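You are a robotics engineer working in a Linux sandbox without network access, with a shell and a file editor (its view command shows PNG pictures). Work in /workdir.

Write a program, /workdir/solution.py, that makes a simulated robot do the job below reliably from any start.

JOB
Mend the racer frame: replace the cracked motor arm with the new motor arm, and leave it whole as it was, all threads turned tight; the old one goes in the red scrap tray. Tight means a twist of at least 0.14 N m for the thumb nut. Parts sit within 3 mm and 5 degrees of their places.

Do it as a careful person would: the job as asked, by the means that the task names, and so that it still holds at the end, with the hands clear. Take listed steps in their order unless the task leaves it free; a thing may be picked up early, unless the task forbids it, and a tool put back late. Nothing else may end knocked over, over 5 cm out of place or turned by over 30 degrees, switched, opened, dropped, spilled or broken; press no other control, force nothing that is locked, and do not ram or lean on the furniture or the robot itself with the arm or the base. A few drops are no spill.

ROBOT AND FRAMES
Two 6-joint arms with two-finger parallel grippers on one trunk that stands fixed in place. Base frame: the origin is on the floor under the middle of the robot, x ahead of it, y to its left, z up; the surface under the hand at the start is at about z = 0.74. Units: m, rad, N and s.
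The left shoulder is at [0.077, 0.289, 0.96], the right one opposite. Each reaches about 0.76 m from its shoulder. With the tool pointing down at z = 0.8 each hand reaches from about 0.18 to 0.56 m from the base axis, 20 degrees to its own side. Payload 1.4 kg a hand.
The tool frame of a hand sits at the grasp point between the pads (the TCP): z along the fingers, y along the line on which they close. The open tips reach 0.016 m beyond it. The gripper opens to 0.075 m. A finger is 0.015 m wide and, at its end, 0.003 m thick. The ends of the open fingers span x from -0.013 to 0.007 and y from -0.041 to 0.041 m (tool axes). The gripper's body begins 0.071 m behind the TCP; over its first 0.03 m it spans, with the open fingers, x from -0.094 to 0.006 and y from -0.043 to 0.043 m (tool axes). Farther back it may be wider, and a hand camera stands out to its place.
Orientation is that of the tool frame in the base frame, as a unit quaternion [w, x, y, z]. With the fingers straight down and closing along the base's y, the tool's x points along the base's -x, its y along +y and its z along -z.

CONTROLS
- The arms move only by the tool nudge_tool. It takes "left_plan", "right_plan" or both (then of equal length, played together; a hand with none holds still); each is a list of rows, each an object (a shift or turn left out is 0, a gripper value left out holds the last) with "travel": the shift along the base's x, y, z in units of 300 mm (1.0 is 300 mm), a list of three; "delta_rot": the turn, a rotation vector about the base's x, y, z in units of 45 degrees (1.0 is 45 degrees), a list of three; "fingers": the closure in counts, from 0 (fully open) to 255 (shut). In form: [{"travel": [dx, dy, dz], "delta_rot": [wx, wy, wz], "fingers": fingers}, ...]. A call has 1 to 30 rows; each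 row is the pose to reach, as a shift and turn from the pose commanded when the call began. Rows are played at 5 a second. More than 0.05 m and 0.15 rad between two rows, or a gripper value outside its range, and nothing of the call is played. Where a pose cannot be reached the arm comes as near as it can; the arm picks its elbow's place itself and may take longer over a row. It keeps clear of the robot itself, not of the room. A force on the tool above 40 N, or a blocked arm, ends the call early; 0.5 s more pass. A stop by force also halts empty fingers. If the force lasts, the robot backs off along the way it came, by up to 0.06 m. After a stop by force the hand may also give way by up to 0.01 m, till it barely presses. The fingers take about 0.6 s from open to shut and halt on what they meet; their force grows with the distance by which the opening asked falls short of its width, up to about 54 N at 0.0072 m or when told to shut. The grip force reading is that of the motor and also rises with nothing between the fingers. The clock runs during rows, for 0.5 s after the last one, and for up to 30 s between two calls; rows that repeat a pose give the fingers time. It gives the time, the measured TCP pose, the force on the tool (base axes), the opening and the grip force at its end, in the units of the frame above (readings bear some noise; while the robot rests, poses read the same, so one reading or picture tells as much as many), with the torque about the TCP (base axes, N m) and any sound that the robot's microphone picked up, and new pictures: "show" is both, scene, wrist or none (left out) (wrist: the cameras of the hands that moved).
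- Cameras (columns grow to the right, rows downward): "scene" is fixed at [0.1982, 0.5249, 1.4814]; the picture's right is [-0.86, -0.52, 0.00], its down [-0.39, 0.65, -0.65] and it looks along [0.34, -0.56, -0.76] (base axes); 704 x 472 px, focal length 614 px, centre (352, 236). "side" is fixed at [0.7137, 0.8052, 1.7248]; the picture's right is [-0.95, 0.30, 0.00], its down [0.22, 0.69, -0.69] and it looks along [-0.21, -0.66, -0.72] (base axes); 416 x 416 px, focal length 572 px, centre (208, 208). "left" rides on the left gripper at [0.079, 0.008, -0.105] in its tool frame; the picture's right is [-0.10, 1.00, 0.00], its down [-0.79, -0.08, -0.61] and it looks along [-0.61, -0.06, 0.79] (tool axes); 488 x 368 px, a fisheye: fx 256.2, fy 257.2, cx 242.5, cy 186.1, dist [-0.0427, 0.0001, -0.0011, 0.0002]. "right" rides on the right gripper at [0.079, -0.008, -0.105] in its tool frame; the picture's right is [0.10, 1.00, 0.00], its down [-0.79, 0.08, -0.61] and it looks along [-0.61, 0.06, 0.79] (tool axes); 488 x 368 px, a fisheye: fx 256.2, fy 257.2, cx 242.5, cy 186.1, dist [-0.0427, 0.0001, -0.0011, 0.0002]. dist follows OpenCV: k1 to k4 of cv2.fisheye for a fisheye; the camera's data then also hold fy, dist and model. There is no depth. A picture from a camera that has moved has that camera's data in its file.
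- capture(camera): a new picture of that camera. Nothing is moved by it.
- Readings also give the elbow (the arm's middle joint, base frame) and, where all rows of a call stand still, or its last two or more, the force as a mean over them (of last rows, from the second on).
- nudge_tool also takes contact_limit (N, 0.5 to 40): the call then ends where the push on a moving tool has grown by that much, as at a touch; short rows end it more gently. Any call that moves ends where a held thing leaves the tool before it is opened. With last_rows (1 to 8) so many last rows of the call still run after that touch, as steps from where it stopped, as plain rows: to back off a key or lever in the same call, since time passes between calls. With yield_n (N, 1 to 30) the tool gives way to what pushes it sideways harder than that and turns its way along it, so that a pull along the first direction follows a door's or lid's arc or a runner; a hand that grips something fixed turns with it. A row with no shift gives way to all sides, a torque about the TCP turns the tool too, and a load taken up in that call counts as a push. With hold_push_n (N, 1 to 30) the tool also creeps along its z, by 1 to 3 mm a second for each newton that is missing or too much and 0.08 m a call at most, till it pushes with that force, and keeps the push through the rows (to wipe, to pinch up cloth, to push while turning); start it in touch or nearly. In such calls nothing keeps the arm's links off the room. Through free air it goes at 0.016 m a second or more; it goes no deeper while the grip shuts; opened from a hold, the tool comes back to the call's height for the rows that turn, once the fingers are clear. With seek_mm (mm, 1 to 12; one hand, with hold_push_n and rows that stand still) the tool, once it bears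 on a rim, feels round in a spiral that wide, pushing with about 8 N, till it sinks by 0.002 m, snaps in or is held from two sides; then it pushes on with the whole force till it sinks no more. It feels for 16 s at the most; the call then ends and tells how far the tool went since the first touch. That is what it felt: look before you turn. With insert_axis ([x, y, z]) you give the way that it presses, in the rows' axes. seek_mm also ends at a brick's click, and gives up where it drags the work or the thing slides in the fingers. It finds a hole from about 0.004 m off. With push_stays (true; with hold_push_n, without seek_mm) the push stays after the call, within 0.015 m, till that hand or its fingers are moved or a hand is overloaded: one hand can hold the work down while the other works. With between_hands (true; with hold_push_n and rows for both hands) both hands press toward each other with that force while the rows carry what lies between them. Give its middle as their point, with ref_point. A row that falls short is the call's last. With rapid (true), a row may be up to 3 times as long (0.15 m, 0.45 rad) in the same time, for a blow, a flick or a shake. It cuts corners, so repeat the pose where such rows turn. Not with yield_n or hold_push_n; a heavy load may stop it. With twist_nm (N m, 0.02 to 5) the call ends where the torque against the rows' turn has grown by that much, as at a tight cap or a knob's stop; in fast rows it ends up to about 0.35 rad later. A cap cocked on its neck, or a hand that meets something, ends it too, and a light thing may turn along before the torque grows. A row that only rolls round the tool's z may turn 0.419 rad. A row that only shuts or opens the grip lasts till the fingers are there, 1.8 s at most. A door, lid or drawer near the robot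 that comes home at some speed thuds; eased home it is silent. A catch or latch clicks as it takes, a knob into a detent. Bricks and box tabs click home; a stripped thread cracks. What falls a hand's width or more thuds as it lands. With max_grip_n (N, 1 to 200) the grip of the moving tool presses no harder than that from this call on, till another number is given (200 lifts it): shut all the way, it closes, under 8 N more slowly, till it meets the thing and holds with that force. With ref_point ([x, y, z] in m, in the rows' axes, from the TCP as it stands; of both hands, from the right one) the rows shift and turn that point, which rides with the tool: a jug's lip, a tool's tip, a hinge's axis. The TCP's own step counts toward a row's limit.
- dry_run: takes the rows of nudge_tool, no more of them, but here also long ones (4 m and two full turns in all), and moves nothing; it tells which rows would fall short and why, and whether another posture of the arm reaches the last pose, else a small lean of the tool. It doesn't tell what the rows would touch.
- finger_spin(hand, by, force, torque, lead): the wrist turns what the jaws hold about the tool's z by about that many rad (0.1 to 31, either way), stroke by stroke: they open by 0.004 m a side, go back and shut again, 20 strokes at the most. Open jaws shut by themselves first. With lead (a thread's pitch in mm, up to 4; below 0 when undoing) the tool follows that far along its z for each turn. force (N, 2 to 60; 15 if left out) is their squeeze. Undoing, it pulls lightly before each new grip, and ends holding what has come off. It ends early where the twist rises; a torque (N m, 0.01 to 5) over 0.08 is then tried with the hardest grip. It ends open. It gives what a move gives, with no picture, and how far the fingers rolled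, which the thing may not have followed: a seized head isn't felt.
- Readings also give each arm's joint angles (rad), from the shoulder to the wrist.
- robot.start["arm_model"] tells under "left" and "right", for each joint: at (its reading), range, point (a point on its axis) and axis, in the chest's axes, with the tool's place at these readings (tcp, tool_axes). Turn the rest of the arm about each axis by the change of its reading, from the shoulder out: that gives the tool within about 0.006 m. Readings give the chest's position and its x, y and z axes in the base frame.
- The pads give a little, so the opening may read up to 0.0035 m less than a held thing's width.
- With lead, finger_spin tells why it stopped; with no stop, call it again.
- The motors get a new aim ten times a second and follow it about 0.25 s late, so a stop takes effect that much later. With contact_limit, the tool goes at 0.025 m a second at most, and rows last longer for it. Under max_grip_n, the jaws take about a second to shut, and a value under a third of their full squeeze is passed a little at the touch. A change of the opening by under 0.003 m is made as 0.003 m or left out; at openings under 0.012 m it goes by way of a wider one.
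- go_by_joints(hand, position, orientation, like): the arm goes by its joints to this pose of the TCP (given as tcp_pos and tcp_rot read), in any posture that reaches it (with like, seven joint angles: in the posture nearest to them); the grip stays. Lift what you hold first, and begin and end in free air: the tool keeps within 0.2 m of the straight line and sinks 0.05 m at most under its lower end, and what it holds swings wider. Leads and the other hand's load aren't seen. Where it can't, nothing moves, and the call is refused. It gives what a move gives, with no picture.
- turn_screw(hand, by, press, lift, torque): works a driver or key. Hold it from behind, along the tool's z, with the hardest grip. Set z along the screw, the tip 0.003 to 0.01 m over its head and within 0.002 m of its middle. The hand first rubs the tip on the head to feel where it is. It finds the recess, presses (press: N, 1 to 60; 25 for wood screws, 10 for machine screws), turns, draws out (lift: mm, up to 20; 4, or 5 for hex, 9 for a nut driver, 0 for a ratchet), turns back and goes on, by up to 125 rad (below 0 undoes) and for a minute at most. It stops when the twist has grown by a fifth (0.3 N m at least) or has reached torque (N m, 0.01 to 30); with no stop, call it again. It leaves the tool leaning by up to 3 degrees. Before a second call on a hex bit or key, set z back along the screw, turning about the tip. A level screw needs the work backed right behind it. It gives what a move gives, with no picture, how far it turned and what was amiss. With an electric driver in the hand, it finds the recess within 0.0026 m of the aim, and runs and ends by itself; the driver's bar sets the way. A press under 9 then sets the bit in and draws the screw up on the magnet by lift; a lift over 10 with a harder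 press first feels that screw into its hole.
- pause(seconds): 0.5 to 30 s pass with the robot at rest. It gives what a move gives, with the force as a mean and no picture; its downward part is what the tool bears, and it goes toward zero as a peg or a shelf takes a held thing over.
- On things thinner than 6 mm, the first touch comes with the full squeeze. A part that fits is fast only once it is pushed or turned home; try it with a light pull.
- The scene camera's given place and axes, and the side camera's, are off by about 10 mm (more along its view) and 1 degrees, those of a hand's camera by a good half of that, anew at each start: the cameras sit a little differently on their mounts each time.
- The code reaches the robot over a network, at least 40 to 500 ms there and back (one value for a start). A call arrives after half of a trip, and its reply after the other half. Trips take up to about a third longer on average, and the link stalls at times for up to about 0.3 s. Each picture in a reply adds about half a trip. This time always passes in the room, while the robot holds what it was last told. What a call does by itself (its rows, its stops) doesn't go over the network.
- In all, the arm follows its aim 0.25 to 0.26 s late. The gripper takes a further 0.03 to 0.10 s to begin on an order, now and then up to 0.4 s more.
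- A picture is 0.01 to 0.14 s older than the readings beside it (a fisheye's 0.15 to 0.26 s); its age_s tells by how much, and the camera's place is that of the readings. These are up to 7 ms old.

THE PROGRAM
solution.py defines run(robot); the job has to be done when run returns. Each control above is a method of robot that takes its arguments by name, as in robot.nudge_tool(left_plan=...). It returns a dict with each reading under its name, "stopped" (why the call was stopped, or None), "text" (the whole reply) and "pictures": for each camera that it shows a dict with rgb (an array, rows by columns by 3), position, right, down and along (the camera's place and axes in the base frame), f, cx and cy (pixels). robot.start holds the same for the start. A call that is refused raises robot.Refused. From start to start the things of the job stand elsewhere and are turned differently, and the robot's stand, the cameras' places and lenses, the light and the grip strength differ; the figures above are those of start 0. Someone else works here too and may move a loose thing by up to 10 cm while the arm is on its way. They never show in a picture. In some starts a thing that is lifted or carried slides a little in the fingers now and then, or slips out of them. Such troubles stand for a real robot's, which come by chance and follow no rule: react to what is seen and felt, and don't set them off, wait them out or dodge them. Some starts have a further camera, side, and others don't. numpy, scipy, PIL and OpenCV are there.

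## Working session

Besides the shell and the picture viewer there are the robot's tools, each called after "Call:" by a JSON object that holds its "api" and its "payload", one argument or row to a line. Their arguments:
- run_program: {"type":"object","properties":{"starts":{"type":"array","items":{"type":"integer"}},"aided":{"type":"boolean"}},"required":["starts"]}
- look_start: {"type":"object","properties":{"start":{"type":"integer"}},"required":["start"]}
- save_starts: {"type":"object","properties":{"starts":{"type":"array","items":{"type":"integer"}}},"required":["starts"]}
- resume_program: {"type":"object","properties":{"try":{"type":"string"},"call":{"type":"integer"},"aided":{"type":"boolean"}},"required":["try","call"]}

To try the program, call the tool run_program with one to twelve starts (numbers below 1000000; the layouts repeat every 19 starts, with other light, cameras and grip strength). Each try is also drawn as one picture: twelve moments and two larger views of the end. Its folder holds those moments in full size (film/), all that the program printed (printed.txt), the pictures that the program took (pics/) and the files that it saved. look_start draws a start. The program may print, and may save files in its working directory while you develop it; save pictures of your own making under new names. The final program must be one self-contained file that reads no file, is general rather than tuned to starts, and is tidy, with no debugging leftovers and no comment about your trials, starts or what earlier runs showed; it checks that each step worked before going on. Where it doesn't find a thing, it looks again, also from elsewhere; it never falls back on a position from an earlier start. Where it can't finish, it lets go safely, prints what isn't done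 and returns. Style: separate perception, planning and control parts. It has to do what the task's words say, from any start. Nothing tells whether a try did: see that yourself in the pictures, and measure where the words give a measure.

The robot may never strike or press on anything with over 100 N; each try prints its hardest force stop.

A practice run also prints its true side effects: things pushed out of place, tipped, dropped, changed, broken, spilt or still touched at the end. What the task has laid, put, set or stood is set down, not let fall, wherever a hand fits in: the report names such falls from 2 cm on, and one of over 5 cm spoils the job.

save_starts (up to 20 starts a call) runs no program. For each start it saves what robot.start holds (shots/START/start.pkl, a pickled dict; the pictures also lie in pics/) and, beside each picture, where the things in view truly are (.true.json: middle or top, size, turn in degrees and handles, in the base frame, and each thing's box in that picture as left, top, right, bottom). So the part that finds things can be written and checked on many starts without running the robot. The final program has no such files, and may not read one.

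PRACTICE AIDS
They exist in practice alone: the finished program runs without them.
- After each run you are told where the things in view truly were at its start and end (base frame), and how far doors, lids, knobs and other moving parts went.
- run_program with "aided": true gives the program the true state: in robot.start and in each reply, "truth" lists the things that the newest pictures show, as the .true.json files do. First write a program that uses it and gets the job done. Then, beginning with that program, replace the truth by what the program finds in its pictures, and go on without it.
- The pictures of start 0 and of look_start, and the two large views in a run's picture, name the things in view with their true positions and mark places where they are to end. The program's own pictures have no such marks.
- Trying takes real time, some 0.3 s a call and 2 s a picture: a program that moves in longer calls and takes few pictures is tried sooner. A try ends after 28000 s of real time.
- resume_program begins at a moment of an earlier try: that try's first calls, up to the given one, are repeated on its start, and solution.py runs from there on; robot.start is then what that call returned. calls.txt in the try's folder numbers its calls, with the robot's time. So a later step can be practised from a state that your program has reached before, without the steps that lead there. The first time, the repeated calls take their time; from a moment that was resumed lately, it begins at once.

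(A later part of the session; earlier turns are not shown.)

Call:
{"api": "run_program", "payload": {
  "starts": [168,169,170,171,172,173,174,175,176,177,178,179],
  "aided": true
}}

```text
start 168: the program ran to its end; ended at 1429 s after 392 calls; force stops 0; side effects: none; picture: runs/031_start168/film.png
truly, at the start (base frame, m): motor arm middle [0.529, 0.001, 0.78], turned -45.0 degrees; motor arm middle [0.529, 0.099, 0.78], turned 45.0 degrees; motor arm middle [0.431, 0.099, 0.78], turned 135.0 degrees; motor arm middle [0.537, 0.252, 0.757], turned -112.0 degrees; clamp plate middle [0.48, 0.05, 0.779], turned -90.0 degrees; thumb nut middle [0.428, 0.05, 0.781], turned -90.0 degrees; thumb nut middle [0.532, 0.05, 0.781], turned -90.0 degrees; cracked motor arm middle [0.431, 0.001, 0.78], turned -135.0 degrees; red scrap tray top [0.47, -0.2, 0.744], turned -90.0 degrees; receiver box middle [0.265, 0.07, 0.755], turned -96.0 degrees; scrap tray middle [0.47, -0.2, 0.754], turned -90.0 degrees; racer body middle [0.48, 0.05, 0.763], turned -90.0 degrees
truly, at the end (base frame, m): motor arm middle [0.528, 0.0, 0.78], turned -47.0 degrees; motor arm middle [0.53, 0.098, 0.78], turned 44.0 degrees; motor arm middle [0.432, 0.099, 0.78], turned 135.0 degrees; motor arm middle [0.43, 0.002, 0.78], turned -136.0 degrees; clamp plate middle [0.479, 0.05, 0.779], turned -91.0 degrees; thumb nut middle [0.428, 0.051, 0.781], turned -85.0 degrees; thumb nut middle [0.532, 0.049, 0.781], turned -120.0 degrees; cracked motor arm middle [0.473, -0.201, 0.761], turned -87.0 degrees; red scrap tray top [0.479, -0.2, 0.744], turned -90.0 degrees; scrap tray middle [0.479, -0.2, 0.754], turned -90.0 degrees; receiver box middle [0.265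, 0.07, 0.755], turned -96.0 degrees; racer body middle [0.48, 0.05, 0.763], turned -91.0 degrees
[50] step 1: the thumb nut slipped out of the fingers
[167] step 5: the motor arm slipped out of the fingers
done 392

start 169: the program ran to its end; ended at 1813 s after 564 calls; force stops 0; side effects: none; picture: runs/031_start169/film.png
truly, at the start (base frame, m): motor arm middle [0.579, 0.051, 0.78], turned -45.0 degrees; motor arm middle [0.579, 0.149, 0.78], turned 45.0 degrees; motor arm middle [0.481, 0.149, 0.78], turned 135.0 degrees; motor arm middle [0.454, 0.282, 0.757], turned 148.0 degrees; clamp plate middle [0.53, 0.1, 0.779], turned -90.0 degrees; thumb nut middle [0.478, 0.1, 0.781], turned -90.0 degrees; thumb nut middle [0.582, 0.1, 0.781], turned -90.0 degrees; cracked motor arm middle [0.481, 0.051, 0.78], turned -135.0 degrees; red scrap tray top [0.52, -0.15, 0.744], turned -90.0 degrees; receiver box middle [0.315, 0.12, 0.755], turned -96.0 degrees; racer body middle [0.53, 0.1, 0.763], turned -90.0 degrees; scrap tray middle [0.52, -0.15, 0.754], turned -90.0 degrees
truly, at the end (base frame, m): motor arm middle [0.577, 0.05, 0.78], turned -47.0 degrees; motor arm middle [0.58, 0.148, 0.78], turned 43.0 degrees; motor arm middle [0.481, 0.149, 0.78], turned 135.0 degrees; motor arm middle [0.48, 0.052, 0.78], turned -137.0 degrees; clamp plate middle [0.529, 0.1, 0.779], turned -91.0 degrees; thumb nut middle [0.478, 0.101, 0.781], turned -85.0 degrees; thumb nut middle [0.582, 0.099, 0.781], turned -151.0 degrees; cracked motor arm middle [0.524, -0.15, 0.761], turned -89.0 degrees; red scrap tray top [0.528, -0.149, 0.744], turned -90.0 degrees; receiver box middle [0.315, 0.12, 0.755], turned -96.0 degrees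; scrap tray middle [0.528, -0.149, 0.754], turned -90.0 degrees; racer body middle [0.53, 0.1, 0.763], turned -91.0 degrees
[109] step 2: the thumb nut slipped out of the fingers
[168] step 2: the thumb nut clings to the racer
[177] step 2: the left arm was stopped: stopped in row 13 (left hand): the held thing left the tool; the commanded pose is now the measured one
[274] step 6: the clamp plate slipped out of the fingers
done 564

start 170: the program ran to its end; ended at 2695 s after 646 calls; force stops 0; side effects: none; picture: runs/031_start170/film.png
truly, at the start (base frame, m): motor arm middle [0.529, 0.001, 0.78], turned -45.0 degrees; motor arm middle [0.529, 0.099, 0.78], turned 45.0 degrees; motor arm middle [0.431, 0.099, 0.78], turned 135.0 degrees; motor arm middle [0.566, 0.369, 0.757], turned -124.0 degrees; clamp plate middle [0.48, 0.05, 0.779], turned -90.0 degrees; thumb nut middle [0.428, 0.05, 0.781], turned -90.0 degrees; thumb nut middle [0.532, 0.05, 0.781], turned -90.0 degrees; cracked motor arm middle [0.431, 0.001, 0.78], turned -135.0 degrees; red scrap tray top [0.47, -0.2, 0.744], turned -90.0 degrees; receiver box middle [0.265, 0.07, 0.755], turned -96.0 degrees; racer body middle [0.48, 0.05, 0.763], turned -90.0 degrees; scrap tray middle [0.47, -0.2, 0.754], turned -90.0 degrees
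truly, at the end (base frame, m): motor arm middle [0.529, 0.001, 0.78], turned -46.0 degrees; motor arm middle [0.53, 0.098, 0.78], turned 44.0 degrees; motor arm middle [0.432, 0.099, 0.78], turned 135.0 degrees; motor arm middle [0.429, 0.002, 0.78], turned -138.0 degrees; clamp plate middle [0.48, 0.05, 0.779], turned -91.0 degrees; thumb nut middle [0.428, 0.051, 0.781], turned -116.0 degrees; thumb nut middle [0.532, 0.049, 0.781], turned -131.0 degrees; cracked motor arm middle [0.47, -0.201, 0.761], turned -89.0 degrees; red scrap tray top [0.476, -0.201, 0.744], turned -90.0 degrees; scrap tray middle [0.476, -0.201, 0.754], turned -90.0 degrees; receiver box middle [0.265, 0.07, 0.755], turned -96.0 degrees; racer body middle [0.48, 0.05, 0.763], turned -91.0 degrees
[122] step 3: the clamp plate slipped out of the fingers
[250] step 7: the thumb nut slipped out of the fingers
[315] step 7: the fingers did not get around the thumb nut
[385] step 7: the fingers did not shut on the thumb nut
done 646

start 171: the program ran to its end; ended at 2159 s after 542 calls; force stops 0; side effects: none; picture: runs/031_start171/film.png
truly, at the start (base frame, m): motor arm middle [0.579, 0.001, 0.78], turned -45.0 degrees; motor arm middle [0.579, 0.099, 0.78], turned 45.0 degrees; motor arm middle [0.481, 0.099, 0.78], turned 135.0 degrees; motor arm middle [0.464, 0.253, 0.757], turned -74.0 degrees; clamp plate middle [0.53, 0.05, 0.779], turned -90.0 degrees; thumb nut middle [0.478, 0.05, 0.781], turned -90.0 degrees; thumb nut middle [0.582, 0.05, 0.781], turned -90.0 degrees; cracked motor arm middle [0.481, 0.001, 0.78], turned -135.0 degrees; red scrap tray top [0.52, -0.2, 0.744], turned -90.0 degrees; receiver box middle [0.315, 0.07, 0.755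], turned -96.0 degrees; scrap tray middle [0.52, -0.2, 0.754], turned -90.0 degrees; racer body middle [0.53, 0.05, 0.763], turned -90.0 degrees
truly, at the end (base frame, m): motor arm middle [0.578, 0.0, 0.78], turned -47.0 degrees; motor arm middle [0.581, 0.098, 0.78], turned 44.0 degrees; motor arm middle [0.481, 0.1, 0.78], turned 135.0 degrees; motor arm middle [0.481, 0.001, 0.78], turned -135.0 degrees; clamp plate middle [0.53, 0.05, 0.779], turned -91.0 degrees; thumb nut middle [0.478, 0.051, 0.781], turned -104.0 degrees; thumb nut middle [0.582, 0.049, 0.781], turned -107.0 degrees; cracked motor arm middle [0.515, -0.211, 0.761], turned -91.0 degrees; red scrap tray top [0.52, -0.2, 0.744], turned -90.0 degrees; receiver box middle [0.315, 0.07, 0.755], turned -96.0 degrees; scrap tray middle [0.52, -0.2, 0.754], turned -90.0 degrees; racer body middle [0.53, 0.05, 0.763], turned -91.0 degrees
[175] step 4: the cracked motor arm slipped out of the fingers
[212] step 5: the motor arm slipped out of the fingers
[381] step 8: the thumb nut slipped out of the fingers
done 542

start 172: the program ran to its end; ended at 897 s after 272 calls; force stops 0; side effects: none; picture: runs/031_start172/film.png
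truly, at the start (base frame, m): motor arm middle [0.529, 0.101, 0.78], turned -45.0 degrees; motor arm middle [0.529, 0.199, 0.78], turned 45.0 degrees; motor arm middle [0.431, 0.199, 0.78], turned 135.0 degrees; motor arm middle [0.431, 0.402, 0.757], turned -18.0 degrees; clamp plate middle [0.48, 0.15, 0.779], turned -90.0 degrees; thumb nut middle [0.428, 0.15, 0.781], turned -90.0 degrees; thumb nut middle [0.532, 0.15, 0.781], turned -90.0 degrees; cracked motor arm middle [0.431, 0.101, 0.78], turned -135.0 degrees; red scrap tray top [0.47, -0.1, 0.744], turned -90.0 degrees; receiver box middle [0.265, 0.17, 0.755], turned -96.0 degrees; scrap tray middle [0.47, -0.1, 0.754], turned -90.0 degrees; racer body middle [0.48, 0.15, 0.763], turned -90.0 degrees
truly, at the end (base frame, m): motor arm middle [0.528, 0.1, 0.78], turned -46.0 degrees; motor arm middle [0.529, 0.199, 0.78], turned 46.0 degrees; motor arm middle [0.431, 0.199, 0.78], turned 134.0 degrees; motor arm middle [0.431, 0.101, 0.78], turned -135.0 degrees; clamp plate middle [0.479, 0.149, 0.779], turned -90.0 degrees; thumb nut middle [0.411, 0.116, 0.754], turned -73.0 degrees; thumb nut middle [0.429, 0.313, 0.748], turned -92.0 degrees; cracked motor arm middle [0.478, -0.101, 0.761], turned -89.0 degrees; red scrap tray top [0.482, -0.096, 0.744], turned -90.0 degrees; racer body middle [0.48, 0.15, 0.763], turned -90.0 degrees; receiver box middle [0.265, 0.17, 0.755], turned -96.0 degrees; scrap tray middle [0.482, -0.096, 0.754], turned -90.0 degrees; leaflet middle [0.79, 0.263, 0.873], turned -96.0 degrees
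[165] step 5: the motor arm slipped out of the fingers
[239] step 7: the thumb nut slipped out of the fingers
[252] step 7: the thumb nut cannot be reached
[256] step 7: the thumb nut cannot be reached
[260] step 7: the thumb nut cannot be reached
[264] step 7: the thumb nut cannot be reached
[268] step 7: the thumb nut cannot be reached
[272] step 7: the thumb nut cannot be reached
NOT DONE screwing a thumb nut on

start 173: the program ran to its end; ended at 1348 s after 371 calls; force stops 0; side effects: none; picture: runs/031_start173/film.png
truly, at the start (base frame, m): motor arm middle [0.579, 0.101, 0.78], turned -45.0 degrees; motor arm middle [0.579, 0.199, 0.78], turned 45.0 degrees; motor arm middle [0.481, 0.199, 0.78], turned 135.0 degrees; motor arm middle [0.444, 0.423, 0.757], turned -127.0 degrees; clamp plate middle [0.53, 0.15, 0.779], turned -90.0 degrees; thumb nut middle [0.478, 0.15, 0.781], turned -90.0 degrees; thumb nut middle [0.582, 0.15, 0.781], turned -90.0 degrees; cracked motor arm middle [0.481, 0.101, 0.78], turned -135.0 degrees; red scrap tray top [0.52, -0.1, 0.744], turned -90.0 degrees; receiver box middle [0.315, 0.17, 0.755], turned -96.0 degrees; racer body middle [0.53, 0.15, 0.763], turned -90.0 degrees; scrap tray middle [0.52, -0.1, 0.754], turned -90.0 degrees
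truly, at the end (base frame, m): motor arm middle [0.577, 0.099, 0.78], turned -48.0 degrees; motor arm middle [0.58, 0.198, 0.78], turned 44.0 degrees; motor arm middle [0.482, 0.2, 0.78], turned 134.0 degrees; motor arm middle [0.48, 0.102, 0.78], turned -137.0 degrees; clamp plate middle [0.529, 0.15, 0.779], turned -91.0 degrees; thumb nut middle [0.478, 0.151, 0.781], turned -109.0 degrees; thumb nut middle [0.582, 0.149, 0.781], turned -131.0 degrees; cracked motor arm middle [0.522, -0.098, 0.761], turned -90.0 degrees; red scrap tray top [0.524, -0.099, 0.744], turned -90.0 degrees; receiver box middle [0.315, 0.17, 0.755], turned -96.0 degrees; racer body middle [0.53, 0.15, 0.763], turned -91.0 degrees; scrap tray middle [0.524, -0.099, 0.754], turned -90.0 degrees
[110] step 3: the clamp plate slipped out of the fingers
[191] step 6: the clamp plate slipped out of the fingers
done 371

start 174: the program ran to its end; ended at 1714 s after 451 calls; force stops 0; side effects: none; picture: runs/031_start174/film.png
truly, at the start (base frame, m): motor arm middle [0.529, 0.101, 0.78], turned -45.0 degrees; motor arm middle [0.529, 0.199, 0.78], turned 45.0 degrees; motor arm middle [0.431, 0.199, 0.78], turned 135.0 degrees; motor arm middle [0.515, 0.344, 0.757], turned -107.0 degrees; clamp plate middle [0.48, 0.15, 0.779], turned -90.0 degrees; thumb nut middle [0.428, 0.15, 0.781], turned -90.0 degrees; thumb nut middle [0.532, 0.15, 0.781], turned -90.0 degrees; cracked motor arm middle [0.431, 0.101, 0.78], turned -135.0 degrees; red scrap tray top [0.47, -0.1, 0.744], turned -90.0 degrees; receiver box middle [0.265, 0.17, 0.755], turned -96.0 degrees; racer body middle [0.48, 0.15, 0.763], turned -90.0 degrees; scrap tray middle [0.47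, -0.1, 0.754], turned -90.0 degrees
truly, at the end (base frame, m): motor arm middle [0.528, 0.1, 0.78], turned -47.0 degrees; motor arm middle [0.53, 0.198, 0.78], turned 44.0 degrees; motor arm middle [0.432, 0.199, 0.78], turned 135.0 degrees; motor arm middle [0.431, 0.101, 0.78], turned -134.0 degrees; clamp plate middle [0.48, 0.149, 0.779], turned -91.0 degrees; thumb nut middle [0.428, 0.151, 0.781], turned -126.0 degrees; thumb nut middle [0.532, 0.149, 0.781], turned -105.0 degrees; cracked motor arm middle [0.471, -0.104, 0.761], turned 105.0 degrees; red scrap tray top [0.47, -0.1, 0.744], turned -90.0 degrees; receiver box middle [0.265, 0.17, 0.755], turned -96.0 degrees; racer body middle [0.48, 0.15, 0.763], turned -91.0 degrees; scrap tray middle [0.47, -0.1, 0.754], turned -90.0 degrees
[143] step 4: the cracked motor arm slipped out of the fingers
[198] step 5: the motor arm slipped out of the fingers
[218] step 5: the motor arm slipped out of the fingers
done 451

start 175: the program ran to its end; ended at 1611 s after 451 calls; force stops 0; side effects: none; picture: runs/031_start175/film.png
truly, at the start (base frame, m): motor arm middle [0.579, 0.101, 0.78], turned -45.0 degrees; motor arm middle [0.579, 0.199, 0.78], turned 45.0 degrees; motor arm middle [0.481, 0.199, 0.78], turned 135.0 degrees; motor arm middle [0.514, 0.387, 0.757], turned 166.0 degrees; clamp plate middle [0.53, 0.15, 0.779], turned -90.0 degrees; thumb nut middle [0.478, 0.15, 0.781], turned -90.0 degrees; thumb nut middle [0.582, 0.15, 0.781], turned -90.0 degrees; cracked motor arm middle [0.481, 0.101, 0.78], turned -135.0 degrees; red scrap tray top [0.52, -0.1, 0.744], turned -90.0 degrees; receiver box middle [0.315, 0.17, 0.755], turned -96.0 degrees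; racer body middle [0.53, 0.15, 0.763], turned -90.0 degrees; scrap tray middle [0.52, -0.1, 0.754], turned -90.0 degrees
truly, at the end (base frame, m): motor arm middle [0.578, 0.1, 0.78], turned -46.0 degrees; motor arm middle [0.58, 0.198, 0.78], turned 44.0 degrees; motor arm middle [0.482, 0.199, 0.78], turned 134.0 degrees; motor arm middle [0.48, 0.102, 0.78], turned -137.0 degrees; clamp plate middle [0.529, 0.15, 0.779], turned -91.0 degrees; thumb nut middle [0.478, 0.151, 0.781], turned -86.0 degrees; thumb nut middle [0.582, 0.149, 0.781], turned -81.0 degrees; cracked motor arm middle [0.523, -0.103, 0.761], turned -88.0 degrees; red scrap tray top [0.53, -0.099, 0.744], turned -90.0 degrees; receiver box middle [0.315, 0.17, 0.755], turned -96.0 degrees; racer body middle [0.53, 0.15, 0.763], turned -91.0 degrees; scrap tray middle [0.53, -0.099, 0.754], turned -90.0 degrees
[184] step 6: the clamp plate slipped out of the fingers
[294] step 8: the thumb nut slipped out of the fingers
done 451

start 176: the program ran to its end; ended at 1517 s after 441 calls; force stops 0; side effects: none; picture: runs/031_start176/film.png
truly, at the start (base frame, m): motor arm middle [0.579, 0.101, 0.78], turned -45.0 degrees; motor arm middle [0.579, 0.199, 0.78], turned 45.0 degrees; motor arm middle [0.481, 0.199, 0.78], turned 135.0 degrees; motor arm middle [0.444, 0.439, 0.757], turned -8.0 degrees; clamp plate middle [0.53, 0.15, 0.779], turned -90.0 degrees; thumb nut middle [0.478, 0.15, 0.781], turned -90.0 degrees; thumb nut middle [0.582, 0.15, 0.781], turned -90.0 degrees; cracked motor arm middle [0.481, 0.101, 0.78], turned -135.0 degrees; red scrap tray top [0.52, -0.1, 0.744], turned -90.0 degrees; receiver box middle [0.315, 0.17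, 0.755], turned -96.0 degrees; racer body middle [0.53, 0.15, 0.763], turned -90.0 degrees; scrap tray middle [0.52, -0.1, 0.754], turned -90.0 degrees
truly, at the end (base frame, m): motor arm middle [0.577, 0.099, 0.78], turned -48.0 degrees; motor arm middle [0.581, 0.198, 0.78], turned 42.0 degrees; motor arm middle [0.481, 0.199, 0.78], turned 135.0 degrees; motor arm middle [0.48, 0.102, 0.78], turned -137.0 degrees; clamp plate middle [0.53, 0.15, 0.779], turned -92.0 degrees; thumb nut middle [0.478, 0.151, 0.781], turned -8.0 degrees; thumb nut middle [0.582, 0.149, 0.781], turned -136.0 degrees; cracked motor arm middle [0.523, -0.101, 0.761], turned -90.0 degrees; red scrap tray top [0.521, -0.099, 0.744], turned -90.0 degrees; receiver box middle [0.315, 0.17, 0.755], turned -96.0 degrees; racer body middle [0.53, 0.15, 0.763], turned -91.0 degrees; scrap tray middle [0.521, -0.099, 0.754], turned -90.0 degrees
[45] step 1: the thumb nut slipped out of the fingers
[135] step 2: the left arm was stopped: stopped in row 18 (left hand): the held thing left the tool; the commanded pose is now the measured one
[219] step 5: the motor arm slipped out of the fingers
done 441

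start 177: the program ran to its end; ended at 1840 s after 531 calls; force stops 0; side effects: none; picture: runs/031_start177/film.png
truly, at the start (base frame, m): motor arm middle [0.529, 0.051, 0.78], turned -45.0 degrees; motor arm middle [0.529, 0.149, 0.78], turned 45.0 degrees; motor arm middle [0.431, 0.149, 0.78], turned 135.0 degrees; motor arm middle [0.506, 0.385, 0.757], turned 104.0 degrees; clamp plate middle [0.48, 0.1, 0.779], turned -90.0 degrees; thumb nut middle [0.428, 0.1, 0.781], turned -90.0 degrees; thumb nut middle [0.532, 0.1, 0.781], turned -90.0 degrees; cracked motor arm middle [0.431, 0.051, 0.78], turned -135.0 degrees; red scrap tray top [0.47, -0.15, 0.744], turned -90.0 degrees; receiver box middle [0.265, 0.12, 0.755], turned -96.0 degrees; racer body middle [0.48, 0.1, 0.763], turned -90.0 degrees; scrap tray middle [0.47, -0.15, 0.754], turned -90.0 degrees
truly, at the end (base frame, m): motor arm middle [0.528, 0.05, 0.78], turned -47.0 degrees; motor arm middle [0.53, 0.149, 0.78], turned 45.0 degrees; motor arm middle [0.433, 0.15, 0.78], turned 134.0 degrees; motor arm middle [0.43, 0.053, 0.78], turned -137.0 degrees; clamp plate middle [0.48, 0.1, 0.779], turned -91.0 degrees; thumb nut middle [0.428, 0.101, 0.781], turned -100.0 degrees; thumb nut middle [0.532, 0.099, 0.781], turned -147.0 degrees; cracked motor arm middle [0.473, -0.153, 0.761], turned -89.0 degrees; red scrap tray top [0.48, -0.15, 0.744], turned -90.0 degrees; receiver box middle [0.265, 0.12, 0.755], turned -96.0 degrees; scrap tray middle [0.48, -0.15, 0.754], turned -90.0 degrees; racer body middle [0.48, 0.1, 0.763], turned -91.0 degrees
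[101] step 2: the thumb nut slipped out of the fingers
[206] step 2: the fingers did not get around the thumb nut
[343] step 6: the clamp plate slipped out of the fingers
done 531

start 178: the program ran to its end; ended at 1695 s after 551 calls; force stops 0; side effects: none; picture: runs/031_start178/film.png
truly, at the start (base frame, m): motor arm middle [0.579, 0.001, 0.78], turned -45.0 degrees; motor arm middle [0.579, 0.099, 0.78], turned 45.0 degrees; motor arm middle [0.481, 0.099, 0.78], turned 135.0 degrees; motor arm middle [0.538, 0.241, 0.757], turned 44.0 degrees; clamp plate middle [0.53, 0.05, 0.779], turned -90.0 degrees; thumb nut middle [0.478, 0.05, 0.781], turned -90.0 degrees; thumb nut middle [0.582, 0.05, 0.781], turned -90.0 degrees; cracked motor arm middle [0.481, 0.001, 0.78], turned -135.0 degrees; red scrap tray top [0.52, -0.2, 0.744], turned -90.0 degrees; receiver box middle [0.315, 0.07, 0.755], turned -96.0 degrees; racer body middle [0.53, 0.05, 0.763], turned -90.0 degrees; scrap tray middle [0.52, -0.2, 0.754], turned -90.0 degrees
truly, at the end (base frame, m): motor arm middle [0.578, 0.0, 0.78], turned -47.0 degrees; motor arm middle [0.581, 0.098, 0.78], turned 44.0 degrees; motor arm middle [0.482, 0.1, 0.78], turned 134.0 degrees; motor arm middle [0.48, 0.001, 0.78], turned -136.0 degrees; clamp plate middle [0.53, 0.05, 0.779], turned -91.0 degrees; thumb nut middle [0.478, 0.051, 0.781], turned 132.0 degrees; thumb nut middle [0.582, 0.049, 0.781], turned -155.0 degrees; cracked motor arm middle [0.524, -0.201, 0.761], turned -89.0 degrees; red scrap tray top [0.528, -0.2, 0.744], turned -90.0 degrees; receiver box middle [0.315, 0.07, 0.755], turned -96.0 degrees; scrap tray middle [0.528, -0.2, 0.754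], turned -90.0 degrees
[147] step 3: the clamp plate slipped out of the fingers
[298] step 7: the thumb nut slipped out of the fingers
done 551

start 179: the program ran to its end; ended at 1726 s after 537 calls; force stops 0; side effects: none; picture: runs/031_start179/film.png
truly, at the start (base frame, m): motor arm middle [0.579, 0.001, 0.78], turned -45.0 degrees; motor arm middle [0.579, 0.099, 0.78], turned 45.0 degrees; motor arm middle [0.481, 0.099, 0.78], turned 135.0 degrees; motor arm middle [0.437, 0.292, 0.757], turned -145.0 degrees; clamp plate middle [0.53, 0.05, 0.779], turned -90.0 degrees; thumb nut middle [0.478, 0.05, 0.781], turned -90.0 degrees; thumb nut middle [0.582, 0.05, 0.781], turned -90.0 degrees; cracked motor arm middle [0.481, 0.001, 0.78], turned -135.0 degrees; red scrap tray top [0.52, -0.2, 0.744], turned -90.0 degrees; receiver box middle [0.315, 0.07, 0.755], turned -96.0 degrees; scrap tray middle [0.52, -0.2, 0.754], turned -90.0 degrees; racer body middle [0.53, 0.05, 0.763], turned -90.0 degrees
truly, at the end (base frame, m): motor arm middle [0.578, 0.0, 0.78], turned -46.0 degrees; motor arm middle [0.581, 0.098, 0.78], turned 44.0 degrees; motor arm middle [0.481, 0.099, 0.78], turned 135.0 degrees; motor arm middle [0.481, 0.001, 0.78], turned -136.0 degrees; clamp plate middle [0.531, 0.049, 0.779], turned -91.0 degrees; thumb nut middle [0.478, 0.05, 0.781], turned -100.0 degrees; thumb nut middle [0.582, 0.049, 0.781], turned -156.0 degrees; cracked motor arm middle [0.521, -0.199, 0.761], turned -90.0 degrees; red scrap tray top [0.52, -0.2, 0.744], turned -90.0 degrees; receiver box middle [0.315, 0.07, 0.755], turned -96.0 degrees; scrap tray middle [0.52, -0.2, 0.754], turned -90.0 degrees
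[152] step 4: the cracked motor arm slipped out of the fingers
[208] step 4: the cracked motor arm was not where it was expected
[407] step 8: the thumb nut slipped out of the fingers
done 537
```

```bash
cd /workdir/dev; ls; cat mk.sh; wc -l geo.py kin.py cam.py solids.py shapes.py belief.py fit.py find.py lying.py arm.py bench.py plan.py hand.py skills.py job.py
```

```text
all.py
arm.py
belief.py
bench.py
cam.py
dbg.py
dv.py
e1.py
e2.py
e3.py
e30.py
e31.py
e4.py
e5.py
e6.py
e7.py
e8.py
e9.py
ed.py
ev.py
fallback_023.py
find.py
fit.py
geo.py
hand.py
job.py
kin.py
lg.sh
lint.py
load.py
looks.pkl
lying.py
mk.sh
mont.py
old
old10
old11
old12
old13
old2
old3
old4
old5
old6
old7
old8
old9
opt.py
opt_drops.py
plan.py
shapes.py
skills.py
solids.py
st.py
sv.py
t22.py
t30.py
t31.py
t32.py
t33.py
t34.py
t35.py
t36.py
t37.py
t38.py
t39.py
t40.py
t41.py
t42.py
t43.py
t44.py
t45.py
t46.py
t47.py
t48.py
t49.py
t50.py
t51.py
t52.py
t53.py
t54.py
t55.py
t56.py
t57.py
t58.py
t59.py
t60.py
t61.py
t62.py
t63.py
t64.py
t65.py
t66.py
t67.py
t68.py
t69.py
t70.py
t71.py
t72.py
t73.py
t74.py
t75.py
t76.py
t77.py
t78.py
t79.py
t80.py
t81.py
tq.py
x1.py
x2.py
zp.py
zv.py
zw.py
#!/bin/bash
cd /workdir/dev; cat geo.py kin.py cam.py solids.py shapes.py belief.py fit.py find.py lying.py arm.py bench.py plan.py hand.py skills.py job.py "$@" > ../solution.py; python3 -m py_compile ../solution.py
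   143 geo.py
    74 kin.py
    52 cam.py
   182 solids.py
   148 shapes.py
   152 belief.py
   103 fit.py
    75 find.py
   187 lying.py
    63 arm.py
   233 bench.py
   230 plan.py
   141 hand.py
   305 skills.py
   285 job.py
  2373 total
```

```bash
cd /workdir/dev; cat plan.py
```

```text
# ======================================================================================================================
# Planning
# ======================================================================================================================

TOOL_DOWN = np.diag([-1.0, 1.0, -1.0])
LEANS, FITTING_LEANS = np.array([10, 0, 20, -10, 30]) * DEG, np.array([10, 0, 20, 30]) * DEG
ROLLING_LEANS = np.array([-25, -12, 0, 15, 30, 40]) * DEG
TRAY_PLACES = [flat_pose(0, 0, TRAY_FLOOR, yaw * DEG) @ pose((-70 * MM, 0, 0)) for yaw in (0, 180, 15, -15, 195, 165)]
JOINT_MARGIN = 0.08
FULL_OPENING = 0.075
TRAVEL_HEIGHT = TABLE_HEIGHT + 0.08
LOW_OBSTACLES = 0.045
# The robot keeps its hands in front of its trunk, and in front of or above its plinth.
TRUNK_FRONT, PLINTH_FRONT, PLINTH_TOP = 0.13, 0.18, TABLE_HEIGHT + 0.11
# The hand's camera, its clear line of sight, and the corners of it and of the gripper's body, in the tool's frame.
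HAND_EYE = metres((79, 0, -105))
SIGHT_LINE = np.array([-0.29, 0, 0.957])
BODY_CORNERS = metres([(x, side * y, -71) for x, y in ((-94, 43), (-44, 43), (6, 62)) for side in (-1, 0, 1)])
HAND_CORNERS = np.vstack([BODY_CORNERS, HAND_EYE + metres(lattice((-20, 20), (-28, 0, 28), (-20, 20))).reshape(-1, 3)])
FINGER_BACKS = metres([(x, y, z) for x, z in ((-40, -24), (-52, -35), (-64, -46)) for y in (-14, 14)])


def grip_pose(lean):
    """The tool's pose in a level frame at its fingertips; it leans so that the tips point away from the camera."""
    axes = turn((0, -lean, 0)) @ TOOL_DOWN
    position = -axes @ (-0.5 * MM, 0, 10 * MM)
    position[2] = (16 * math.cos(lean) + 5.5 * abs(math.sin(lean))) * MM
    return pose(position, axes)


@dataclass
class Hold:
    """How an arm takes a part: the level frame at the fingertips, given in the part's frame, and the fingers' lean."""

    arm: Arm
    part: Part
    frame: np.ndarray
    lean: float
    grip: Grip
    passing: bool = False  # only meant to move the part to a better place

    @classmethod
    def upright(cls, arm, part, heading, lean):
        return cls(arm, part, flat_pose(*metres(part.kind.grip.spot), heading), lean, part.kind.grip)

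    @property
    def heading(self):
        return yaw_of(self.frame)

    @property
    def tool(self):
        return self.frame @ grip_pose(self.lean)

    @property
    def rolling(self):
        return self.grip is not self.part.kind.grip

    def lies(self):
        """Poses in which the hand, heading along x, can bring the part down on the level; the most upright first."""
        if not self.rolling:
            return [flat_pose(0, 0, 0, -self.heading)]
        frames = sorted((grip_pose(lean) @ inverse(self.tool) for lean in ROLLING_LEANS), key=tilt_of)
        return [raised(frame, -min(0, carry(frame, self.part.corners())[:, 2].min())) for frame in frames
                if self.part.kind is NUT or abs(frame[2, 0]) < math.sin(15 * DEG)]

    def low_points(self, frame):
        """Points of the hand and of its camera's line of sight that are near the table, with the part at a pose."""
        sight = np.linspace(self.frame[:3, 3], carry(self.tool, HAND_EYE), 8)[3:]
        points = carry(frame, np.vstack([carry(self.tool, np.vstack([HAND_CORNERS, FINGER_BACKS])), sight]))
        return points[points[:, 2] < TABLE_HEIGHT + LOW_OBSTACLES]


def rolling_holds(arm, part):
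    """Holds for a toppled part: across its round core, which a change of lean then rolls, or by its upturned bar."""
    fall, grip, world = part.kind.fall, part.kind.grip, part.world
    core = carry(world, metres(fall.core) + (0, 0, 2 * MM))
    depth = min(7 * MM, core[2] - carry(world, part.corners())[:, 2].min() - 3 * MM)
    most_level = math.atan2(world[2, 0], -world[2, 1])
    for angle, lean in itertools.product(most_level + np.arange(0, 360, 15) * DEG, ROLLING_LEANS):
        axis = world[:3, :2] @ polar(1, angle)
        if abs(axis[2]) < math.sin(32 * DEG):
            ahead = unit(np.cross(axis, (0, 0, 1)))
            frame = pose(core, np.column_stack([ahead, axis, np.cross(ahead, axis)])) @ pose((0, 0, -depth))
            yield Hold(arm, part, inverse(world) @ frame, lean, Grip(fall.core, fall.girth, 25, 6))
    if part.kind is not NUT and tilt_of(world) > 150 * DEG:
        underside = pose(metres(grip.spot) + (0, 0, grip.height * MM), turn((math.pi, 0, 0)))
        for heading, lean in itertools.product((0, math.pi), LEANS):
            yield Hold(arm, part, underside @ flat_pose(0, 0, 0, heading), lean, copy.copy(grip))


@dataclass
class Sweep:
    """The headings between which a leaning hand can turn about a stud."""

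    lean: float
    low: float
    high: float


class Planner:
    """Chooses holds, strokes and parking places that the arms reach without touching anything else."""

    def __init__(self, bench):
        self.bench, self.room, self.used_places, self.failed_tools = bench, None, [], []

    @staticmethod
    def ease(arm, tool, rise=0.015):
        """How far the joints stay from their limits at a tool pose and a little above it; negative if out of reach."""
        joints, reached = arm.joints_for(tool)
        xs, _, zs = carry(arm.chain.tool_at(joints), HAND_CORNERS).T
        if not reached or (xs < np.where(zs < PLINTH_TOP, PLINTH_FRONT, TRUNK_FRONT)).any():
            return -1.0
        above, reached = arm.joints_for(raised(tool, rise), joints)
        return min(map(arm.chain.margin, (joints, above))) - JOINT_MARGIN if reached else -1.0

    def clearance(self, points):
        """How far points lie from what isn't bare table, seen from above."""
        cells = np.round((points[..., :2] - WORK_AREA[0]) / CELL).astype(int)
        return self.room[tuple(np.moveaxis(np.clip(cells, 0, np.array(self.room.shape) - 1), -1, 0))]

    def fits(self, tool, opening, moved=None):
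        """Whether the open hand comes down to a pose clear of all things."""
        rings = np.array([finger_rings(opening, side, 1) for side in (-1, 1)])
        fingers = [(rings[:, :-1] + share * np.diff(rings, axis=1)).reshape(-1, 3) for share in (0, 0.25, 0.5, 0.75)]
        points = carry(tool, np.vstack([*fingers, HAND_CORNERS]))
        heights = np.maximum(points[:, 2] - TABLE_HEIGHT, 0)
        return (heights[-len(HAND_CORNERS):].min() > 10 * MM
                and (heights > relief(self.bench.things, points[:, :2], moved) - 2 * MM).all())

    def rate(self, hold, frames):
        """How well a hold serves with its part at the best of some poses; negative if it doesn't."""
        rated = sorted(((self.ease(hold.arm, frame @ hold.tool), k) for k, frame in enumerate(frames)), reverse=True)
        return next((ease for ease, k in rated
                     if ease > 0 and self.fits(frames[k] @ hold.tool, hold.grip.opening, {hold.part: frames[k]})), -1.0)

    def failures(self, tool):
        """How often the fingers have failed to get to a pose like this one."""
        twists = [twist_between(tool, failed, tool[:3, 3]) for failed in self.failed_tools]
        return sum(np.linalg.norm(twist[:3]) < 0.02 and np.linalg.norm(twist[3:]) < 25 * DEG for twist in twists)

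    def best(self, holds, frame, goals, drawback):
        """The best of some holds for a part at a pose that also serves at one of the goals, or None."""
        best, best_worth = None, -math.inf
        for hold in holds:
            ease = self.rate(hold, [frame])
            if ease > 0 and len(goals):
                ease = min(ease, self.rate(hold, goals))
            failures = self.failures(frame @ hold.tool)
            if ease > 0 and not (len(goals) and failures > 1):
                crowded = (self.clearance(hold.low_points(frame)) < 0.012).sum()
                worth = min(ease, 0.25) - 0.1 * crowded - 0.3 * failures - drawback(hold)
                if worth > best_worth:
                    best, best_worth = hold, worth
        return best

    def hold(self, part, arms, frame, goals=(), leans=LEANS):
        """A hold for an upright part at a pose that also serves at one of the goals, by the first arm that has one."""
        headings = (0, math.pi) if part.kind.symmetry else np.arange(-180, 180, 20) * DEG
        if part.kind is ARM and len(goals):
            headings = [math.pi]  # its holes then lie ahead of the fingers, where the camera shows them well

        def drawback(hold):
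            return 0.2 * abs(hold.lean - LEANS[0]) + 0.02 * abs(wrap(yaw_of(frame) + hold.heading))

        holds = ([Hold.upright(arm, part, heading, lean) for lean in leans for heading in headings] for arm in arms)
        return next(filter(None, (self.best(options, frame, goals, drawback) for options in holds)), None)

    def any_hold(self, part):
        """A hold by which a part can be moved to a better place, and brought nearer to upright if it has toppled."""
        def drawback(hold):
            tilt_left = max(tilt_of(hold.lies()[0]), 12 * DEG)
            return tilt_left + 0.2 * abs(hold.lean) + 0.5 * tilt_of(part.world @ hold.frame)

        arms = self.bench.arms.values()
        for leans in () if part.toppled else (LEANS, ROLLING_LEANS):
            hold = self.hold(part, arms, part.world, leans=leans)
            if hold:
                return hold
        holds = [hold for arm in arms for hold in rolling_holds(arm, part) if part.kind.fall.girth and hold.lies()]
        return self.best(holds, part.world, (), drawback)

    def viewpoint(self, arm, spot, distance, swing, lean):
        """A tool pose from which the hand's camera sees a spot from a distance, turned and leaning about as asked."""
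        x, y = spot[:2] - arm.chain.points[0, :2]
        options = sorted(itertools.product(np.arange(-90, 91, 15), np.arange(-30, 46, 15)),
                         key=lambda option: math.hypot(option[0] - swing, 2 * (option[1] - lean)))
        tools = [flat_pose(*spot, math.atan2(y, x) + swing * DEG) @ pose(rotation=grip_pose(lean * DEG)[:3, :3])
                 @ pose(-HAND_EYE - distance * SIGHT_LINE) for swing, lean in options]
        tools = [raised(tool, max(0, TRAVEL_HEIGHT - carry(tool, (0, 0, 0.016))[2])) for tool in tools]
        return next((tool for tool in tools if self.ease(arm, tool, 0) > 0 and self.fits(tool, FULL_OPENING)), None)

    def sweep(self, arm, seat):
        """The longest stroke about a stud, with no more lean than it takes."""
        headings = np.arange(-90, 91, 5) * DEG
        best = Sweep(0.0, 0.0, 0.0)
        for lean in np.arange(10, 36, 5) * DEG:
            tools = [flat_pose(*carry(seat, (0, 0, 7 * MM)), heading) @ grip_pose(lean) for heading in headings]
            steps = np.diff(np.r_[0, [self.ease(arm, tool, 0.006) > 0 for tool in tools], 0])
            for first, end in zip(np.flatnonzero(steps > 0), np.flatnonzero(steps < 0)):
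                if headings[end - 1] - headings[first] > best.high - best.low + 12 * DEG:
                    best = Sweep(lean, headings[first], headings[end - 1])
        return best

    def bare_places(self, hold, lie):
        """Poses on bare table, not used before, for a held part that lies like this; those near the racer first."""
        spots = lattice(*(np.arange(low, high, 4 * CELL) for low, high in WORK_AREA.T)).reshape(-1, 2)
        spots = spots[np.linalg.norm(spots - hold.arm.chain.points[0, :2], axis=1) < 0.48]
        for used in self.used_places:
            spots = spots[np.linalg.norm(spots - used, axis=1) > 0.02]
        options = []
        for heading in np.arange(-90, 91, 30) * DEG:
            frame = flat_pose(0, 0, TABLE_HEIGHT, heading) @ lie
            spine, low = (spots[:, None] + points[:, :2]
                          for points in (carry(frame, hold.part.along(hold.part.kind.spine)), hold.low_points(frame)))
            free = self.clearance(spine).min(1) * (self.clearance(low) > 0.012).all(1)
            away = np.linalg.norm(spine.mean(1) - self.bench.jig.world[:2, 3], axis=1)
            costs = away - 4 * np.minimum(free, 0.055) + 0.03 * abs(heading)
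            options += [(cost, *spot, heading) for cost, spot in zip(costs[free > 0.036], spots[free > 0.036])]
        return (flat_pose(x, y, TABLE_HEIGHT, heading) @ lie for _, x, y, heading in sorted(options))

    def parking(self, hold, acceptable):
        """A pose at which a held part can be set down, or None."""
        for lie in hold.lies():
            for frame in self.bare_places(hold, lie):
                if self.rate(hold, [frame]) > 0.12 and (hold.rolling or acceptable(frame)):
                    self.used_places.append(frame[:2, 3])
                    return frame
        return None
```

```bash
cd /workdir/dev; cat job.py
```

```text
RUNNING_GRIP, HARDEST_GRIP = 22, 200
TIGHT_TWIST, LEAST_TWIST = 0.3, 0.21
ATTEMPTS = 7
TURNING_OPENING = (NUT.grip.width + 12) * MM


def spaced(start, end, step=0.135):
    return np.linspace(start, end, max(1, math.ceil(abs(end - start) / step)) + 1)


class NutDriver:
    """Works one thumb nut with the left hand's fingers, stroke by stroke about its stud."""

    def __init__(self, handler, nut, seat):
        self.handler, self.bench, self.nut, self.seat = handler, handler.bench, nut, seat
        self.hand, self.turns, self.sweep = handler.hands["left"], 0.0, None

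    def prepare(self):
        self.handler.engage(self.hand.side)
        if not self.hand.hold:
            self.sweep = self.handler.planner.sweep(self.hand.arm, self.bench.body.world @ self.seat)
        if self.turns_per_stroke < 0.05:
            raise Setback("the hand cannot turn about the stud")

    @property
    def turns_per_stroke(self):
        return (self.sweep.high - self.sweep.low) / (2 * math.pi)

    @property
    def height(self):
        """How far the nut is seen to stand above its seat."""
        return self.nut.state[2, 3] - self.seat[2, 3]

    @property
    def heading(self):
        return yaw_of(self.hand.arm.world @ inverse(grip_pose(self.sweep.lean)))

    @property
    def on_stud(self):
        return self.bench.seated(self.nut, self.seat, THREAD_LENGTH + 3 * MM)

    def tool(self, heading, rise=0.0):
        return raised(flat_pose(*self.nut.spot(), heading), rise) @ grip_pose(self.sweep.lean)

    def arc(self, start, end, opening, rise=0.0):
        return self.hand.rows_along([self.tool(heading, rise) for heading in spaced(start, end)[1:]], opening)

    def stroke(self, start, end, force, show="none"):
        """Shut the fingers and turn the nut from one heading to another."""
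        self.hand.play([(self.hand.aim_joints, 0.0)] * 5 + self.arc(start, end, 0.0, -0.5 * MM), show, max_grip_n=force)
        if abs(self.hand.arm.opening - NUT.grip.width * MM) > 3 * MM:
            raise Setback("the fingers did not shut on the thumb nut")
        turns = (end - start) / (2 * math.pi)
        self.turns += turns
        height = np.clip(self.height + turns * THREAD_PITCH, 0, THREAD_LENGTH)
        self.nut.state = raised(self.nut.state, height - self.height)
        self.nut.loosen(spread((0.05, 0.05, 0.3), 0))
        self.bench.body.loosen(flat_spread(0.5, 0.5))

    def swing_back(self, end):
        """Open the fingers and turn them back for the next stroke."""
        self.hand.play([(self.hand.aim_joints, TURNING_OPENING)] * 2 + self.arc(self.heading, end, TURNING_OPENING))
        self.handler.check(self.hand, self.nut)
        self.handler.align(self.hand, self.nut, partial(self.tool, end),
                           lambda: offsets(self.hand.arm.world, self.tool(end), [(0, 0, 0.016)]), 2 * MM, 2.2 * MM, 4)

    def comes_off(self, heading):
        """Try whether the gripped nut lifts off its stud. If it does, the hand holds it."""
        height, free = self.height, False
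        hold = Hold.upright(self.hand.arm, self.nut, heading - yaw_of(self.nut.world), self.sweep.lean)
        try:
            self.handler.take_hold(self.hand, hold)
            self.bench.observe(self.hand.side)
            free = self.handler.draw_out(self.hand, 3.5 * MM)
        finally:
            if not free:
                self.leave_on_stud(height)
        return free

    def leave_on_stud(self, height):
        self.hand.hold = None
        self.nut.put(raised(self.seat, height), spread(0.2, 0), self.bench.body)

    def unscrew(self):
        """Turn the nut off its stud; the hand holds it afterwards."""
        self.prepare()
        low = self.sweep.low
        self.handler.close_in(self.hand, self.nut, NUT.grip, partial(self.tool, low))
        for _ in range(math.ceil(2 * THREAD_TURNS / self.turns_per_stroke)):
            if abs(self.height / THREAD_PITCH - self.turns) > 1.3:
                self.turns = self.height / THREAD_PITCH
            safe = THREAD_TURNS - self.turns_per_stroke / 2 - self.turns
            share = safe / math.ceil(safe / self.turns_per_stroke) if safe > 0.02 else self.turns_per_stroke
            high = low + share * 2 * math.pi
            self.stroke(low, high, HARDEST_GRIP if self.turns < 1 else GRIP_FORCE, "none" if safe > 0.02 else "wrist")
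            if safe <= 0.02 and self.comes_off(high):
                return
            self.swing_back(low)
        raise Setback("the thumb nut does not come off")

    def catch_thread(self, reach):
        """Rub the held nut over its stud and turn it. It has taken the thread if a sideways push leaves it in line."""
        hand, body = self.hand, self.bench.body
        seats = [self.seat @ flat_pose(0, 0, THREAD_LENGTH, heading - hand.hold.heading - yaw_of(body.world))
                 for heading in spaced(self.sweep.high - 5 * DEG, self.sweep.low)]
        self.handler.offer(hand, seats[0])

        def tool(seat, along, aside, up):
            return hand.bringing(body.world @ seat @ flat_pose(0, 0, up, hand.hold.heading)
                                 @ flat_pose(along, aside, 0, -hand.hold.heading))

        rub = [tool(seats[0], share * reach, 0, -3 * MM) for share in (0, 0.5, 1, 1, 0.5, 0, -0.5, -1, -1, -0.5)]
        push = [tool(seats[-1], 0, 4 * MM, 0)] * 2
        hand.play(hand.rows_along(rub + [tool(seat, 0, 0, -3 * MM) for seat in seats] + push))
        body.loosen(flat_spread(0.5, 0.5))
        self.handler.check(hand, body)
        _, aside, up = (inverse(body.world @ seats[-1] @ flat_pose(0, 0, 0, hand.hold.heading)) @ self.nut.world)[:3, 3]
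        return abs(aside) < 1.2 * MM and up < 2 * MM

    def start_on_thread(self):
        """Fetch the nut, and leave it on the top of its thread with the fingers ready for a stroke."""
        hand = self.handler.fetch(self.nut, leans=[self.sweep.lean], sides=[self.hand.side])
        for reach in np.array([3, 4, 5, 6]) * MM:
            across, up = offsets(self.nut.world, self.bench.body.world @ self.seat, self.nut.holes())
            touching = across < 5 * MM and up < THREAD_LENGTH + 3 * MM
            if (touching and not self.handler.draw_out(hand, 3.5 * MM)) or self.catch_thread(reach):
                self.turns = THREAD_TURNS - self.turns_per_stroke
                self.leave_on_stud(self.turns * THREAD_PITCH)
                hand.open(TURNING_OPENING)
                return self.swing_back(self.sweep.high)
        raise Setback("the thumb nut does not take to its thread")

    def run_down(self):
        """Turn the nut with a light grip until it is seen to have come down on the plate."""
        for _ in range(math.ceil(1.5 * THREAD_TURNS / self.turns_per_stroke)):
            if self.height < 0.3 * MM or (self.turns < self.turns_per_stroke and self.height < 1 * MM):
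                return
            if self.height > (self.turns + 1.5) * THREAD_PITCH:
                break
            self.stroke(self.sweep.high, self.sweep.low, RUNNING_GRIP)
            self.swing_back(self.sweep.high)
        raise Setback("the thumb nut does not run down its thread")

    def tighten(self):
        """Turn in short steps until the wrist feels the nut tight, or the fingers slip at a twist that is enough."""
        hand, headings = self.hand, spaced(self.sweep.high, self.sweep.low, 12 * DEG)
        hard_steps = 0
        for _ in range(math.ceil(2.5 / self.turns_per_stroke)):
            hand.shut(HARDEST_GRIP)
            for start, end in zip(headings, headings[1:]):
                rows = self.arc(start, end, 0.0)
                hand.play(rows + rows[-1:], "none")
                twist = hand.reply[hand.side + "_torque"][2]
                hard_steps += twist > LEAST_TWIST
                if twist > TIGHT_TWIST or hard_steps > 4:
                    self.turns = 0.0
                    hand.open(NUT.grip.opening)
                    return
            self.swing_back(self.sweep.high)
        raise Setback("the thumb nut does not get tight")

    def screw_on(self):
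        """Put the nut on its stud, unless it sits on the thread already, and turn it tight."""
        self.prepare()
        if self.on_stud:
            self.handler.close_in(self.hand, self.nut, NUT.grip, partial(self.tool, self.sweep.high))
            self.turns = self.height / THREAD_PITCH
            if self.turns > THREAD_TURNS - 1.5:
                self.hand.shut(GRIP_FORCE)
                self.comes_off(self.sweep.high)
        if not self.on_stud:
            self.start_on_thread()
        self.run_down()
        self.tighten()
        self.hand.glide(raised(self.hand.arm.world, 0.025), 0.006)
        self.handler.check(self.hand, self.nut)


class Repair:
    """The job's steps. Each may be begun again after a setback, and takes up where things stand."""

    def __init__(self, robot):
        self.handler = Handler(robot)
        self.bench, self.cracked, self.seat = self.handler.bench, None, None
        self.drivers = [NutDriver(self.handler, nut, seat) for nut, seat in zip(self.bench.nuts, NUT_SEATS)]

    def steps(self):
        return [("finding the racer and its cracked arm", self.survey),
                *(("taking a thumb nut off", partial(self.remove_nut, driver)) for driver in self.drivers),
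                ("taking the clamp plate off", partial(self.handler.put_aside, self.bench.plate)),
                ("putting the cracked arm in the scrap tray", self.scrap_cracked),
                ("fitting the new arm", lambda: self.fit(self.bench.spare, self.seat)),
                ("putting the clamp plate back", lambda: self.fit(self.bench.plate, PLATE_SEAT)),
                *(("screwing a thumb nut on", driver.screw_on) for driver in self.drivers)]

    def survey(self):
        """Find the racer and its cracked arm, from more viewpoints if need be, and roughly the new arm and the tray."""
        bench, names = self.bench, [*self.bench.fixed_cameras, "left"]
        for lookout in LOOKOUTS:
            if any(bench.find_racer(name) for name in names):
                for name in names:
                    bench.register(name)
                self.cracked = bench.find_cracked()
            if self.cracked:
                break
            self.handler.look_at(lookout, WIDE_VIEW)
            self.handler.refresh()
        else:
            raise Setback("the racer and its cracked arm are nowhere to be seen")
        self.seat = ARM_SEATS[bench.fitted.index(self.cracked)]
        bench.find_leaflet()
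        for part in (bench.spare, bench.tray):
            part.state = bench.jig.world
            bench.find_roughly(part, bench.fixed_cameras, 0.35)

    def remove_nut(self, driver):
        if driver.on_stud:
            driver.unscrew()
        self.handler.put_aside(driver.nut)

    def scrapped(self):
        """Look into the scrap tray from above. Gives whether the cracked arm lies in it."""
        hand, seen = self.handler.look_at(self.bench.tray.spot(), WIDE_VIEW, self.bench.tray)
        if not seen:
            self.handler.check(hand, self.bench.tray)
        return self.bench.tray_occupied(hand.side)

    def scrap_cracked(self):
        handler, tray = self.handler, self.bench.tray
        if not tray.placed:
            handler.seek(tray)
        if not self.cracked.parent and self.scrapped():
            return
        hand = handler.fetch(self.cracked, [tray.world @ place for place in TRAY_PLACES], sides=("right", "left"))
        rates = [min(0.1, handler.planner.rate(hand.hold, [tray.world @ place])) for place in TRAY_PLACES]
        if max(rates) < 0:
            handler.park(hand)
            raise Setback("the scrap tray is out of this hand's reach")
        handler.set_down(hand, lambda: tray.world @ TRAY_PLACES[np.argmax(rates)], tray)
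        if not self.scrapped():
            self.cracked.lose()
            raise Setback("the cracked motor arm does not lie in the scrap tray")

    def fit(self, part, seat):
        """Put a part on its seat on the racer."""
        body = self.bench.body
        if self.bench.seated(part, seat, 1.5 * MM):
            return
        hand = self.handler.fetch(part, [body.world @ seat], FITTING_LEANS)
        for _ in range(5):
            across, up = self.handler.offer(hand, seat)
            if across < 2 * MM and up < HOME:
                self.handler.let_go(hand, seat, body)
                return self.handler.check(hand, part)
        self.handler.park(hand)
        raise Setback(f"the {part.kind.name} did not go home")

    def withdraw(self):
        """Set down whatever a hand still holds, and move both hands clear."""
        if self.handler.holder():
            self.handler.park(self.handler.holder())
        for hand in self.handler.hands.values():
            self.handler.rest(hand)


def attempt(robot, name, step):
    """Begin a step again and again until it has worked. Gives whether it has."""
    for _ in range(ATTEMPTS):
        try:
            step()
            return True
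        except (Setback, robot.Refused, ValueError, cv2.error) as trouble:
            print(f"Setback while {name}: {trouble}.")
    return False


def run(robot):
    repair = Repair(robot)
    steps = repair.steps()
    while steps and attempt(robot, *steps[0]):
        steps.pop(0)
    left = [name for name, _ in steps]
    if not attempt(robot, "clearing the hands", repair.withdraw):
        left.append("clearing the hands")
    print("Not done: " + "; ".join(left) + "." if left else "The racer is mended.")
```

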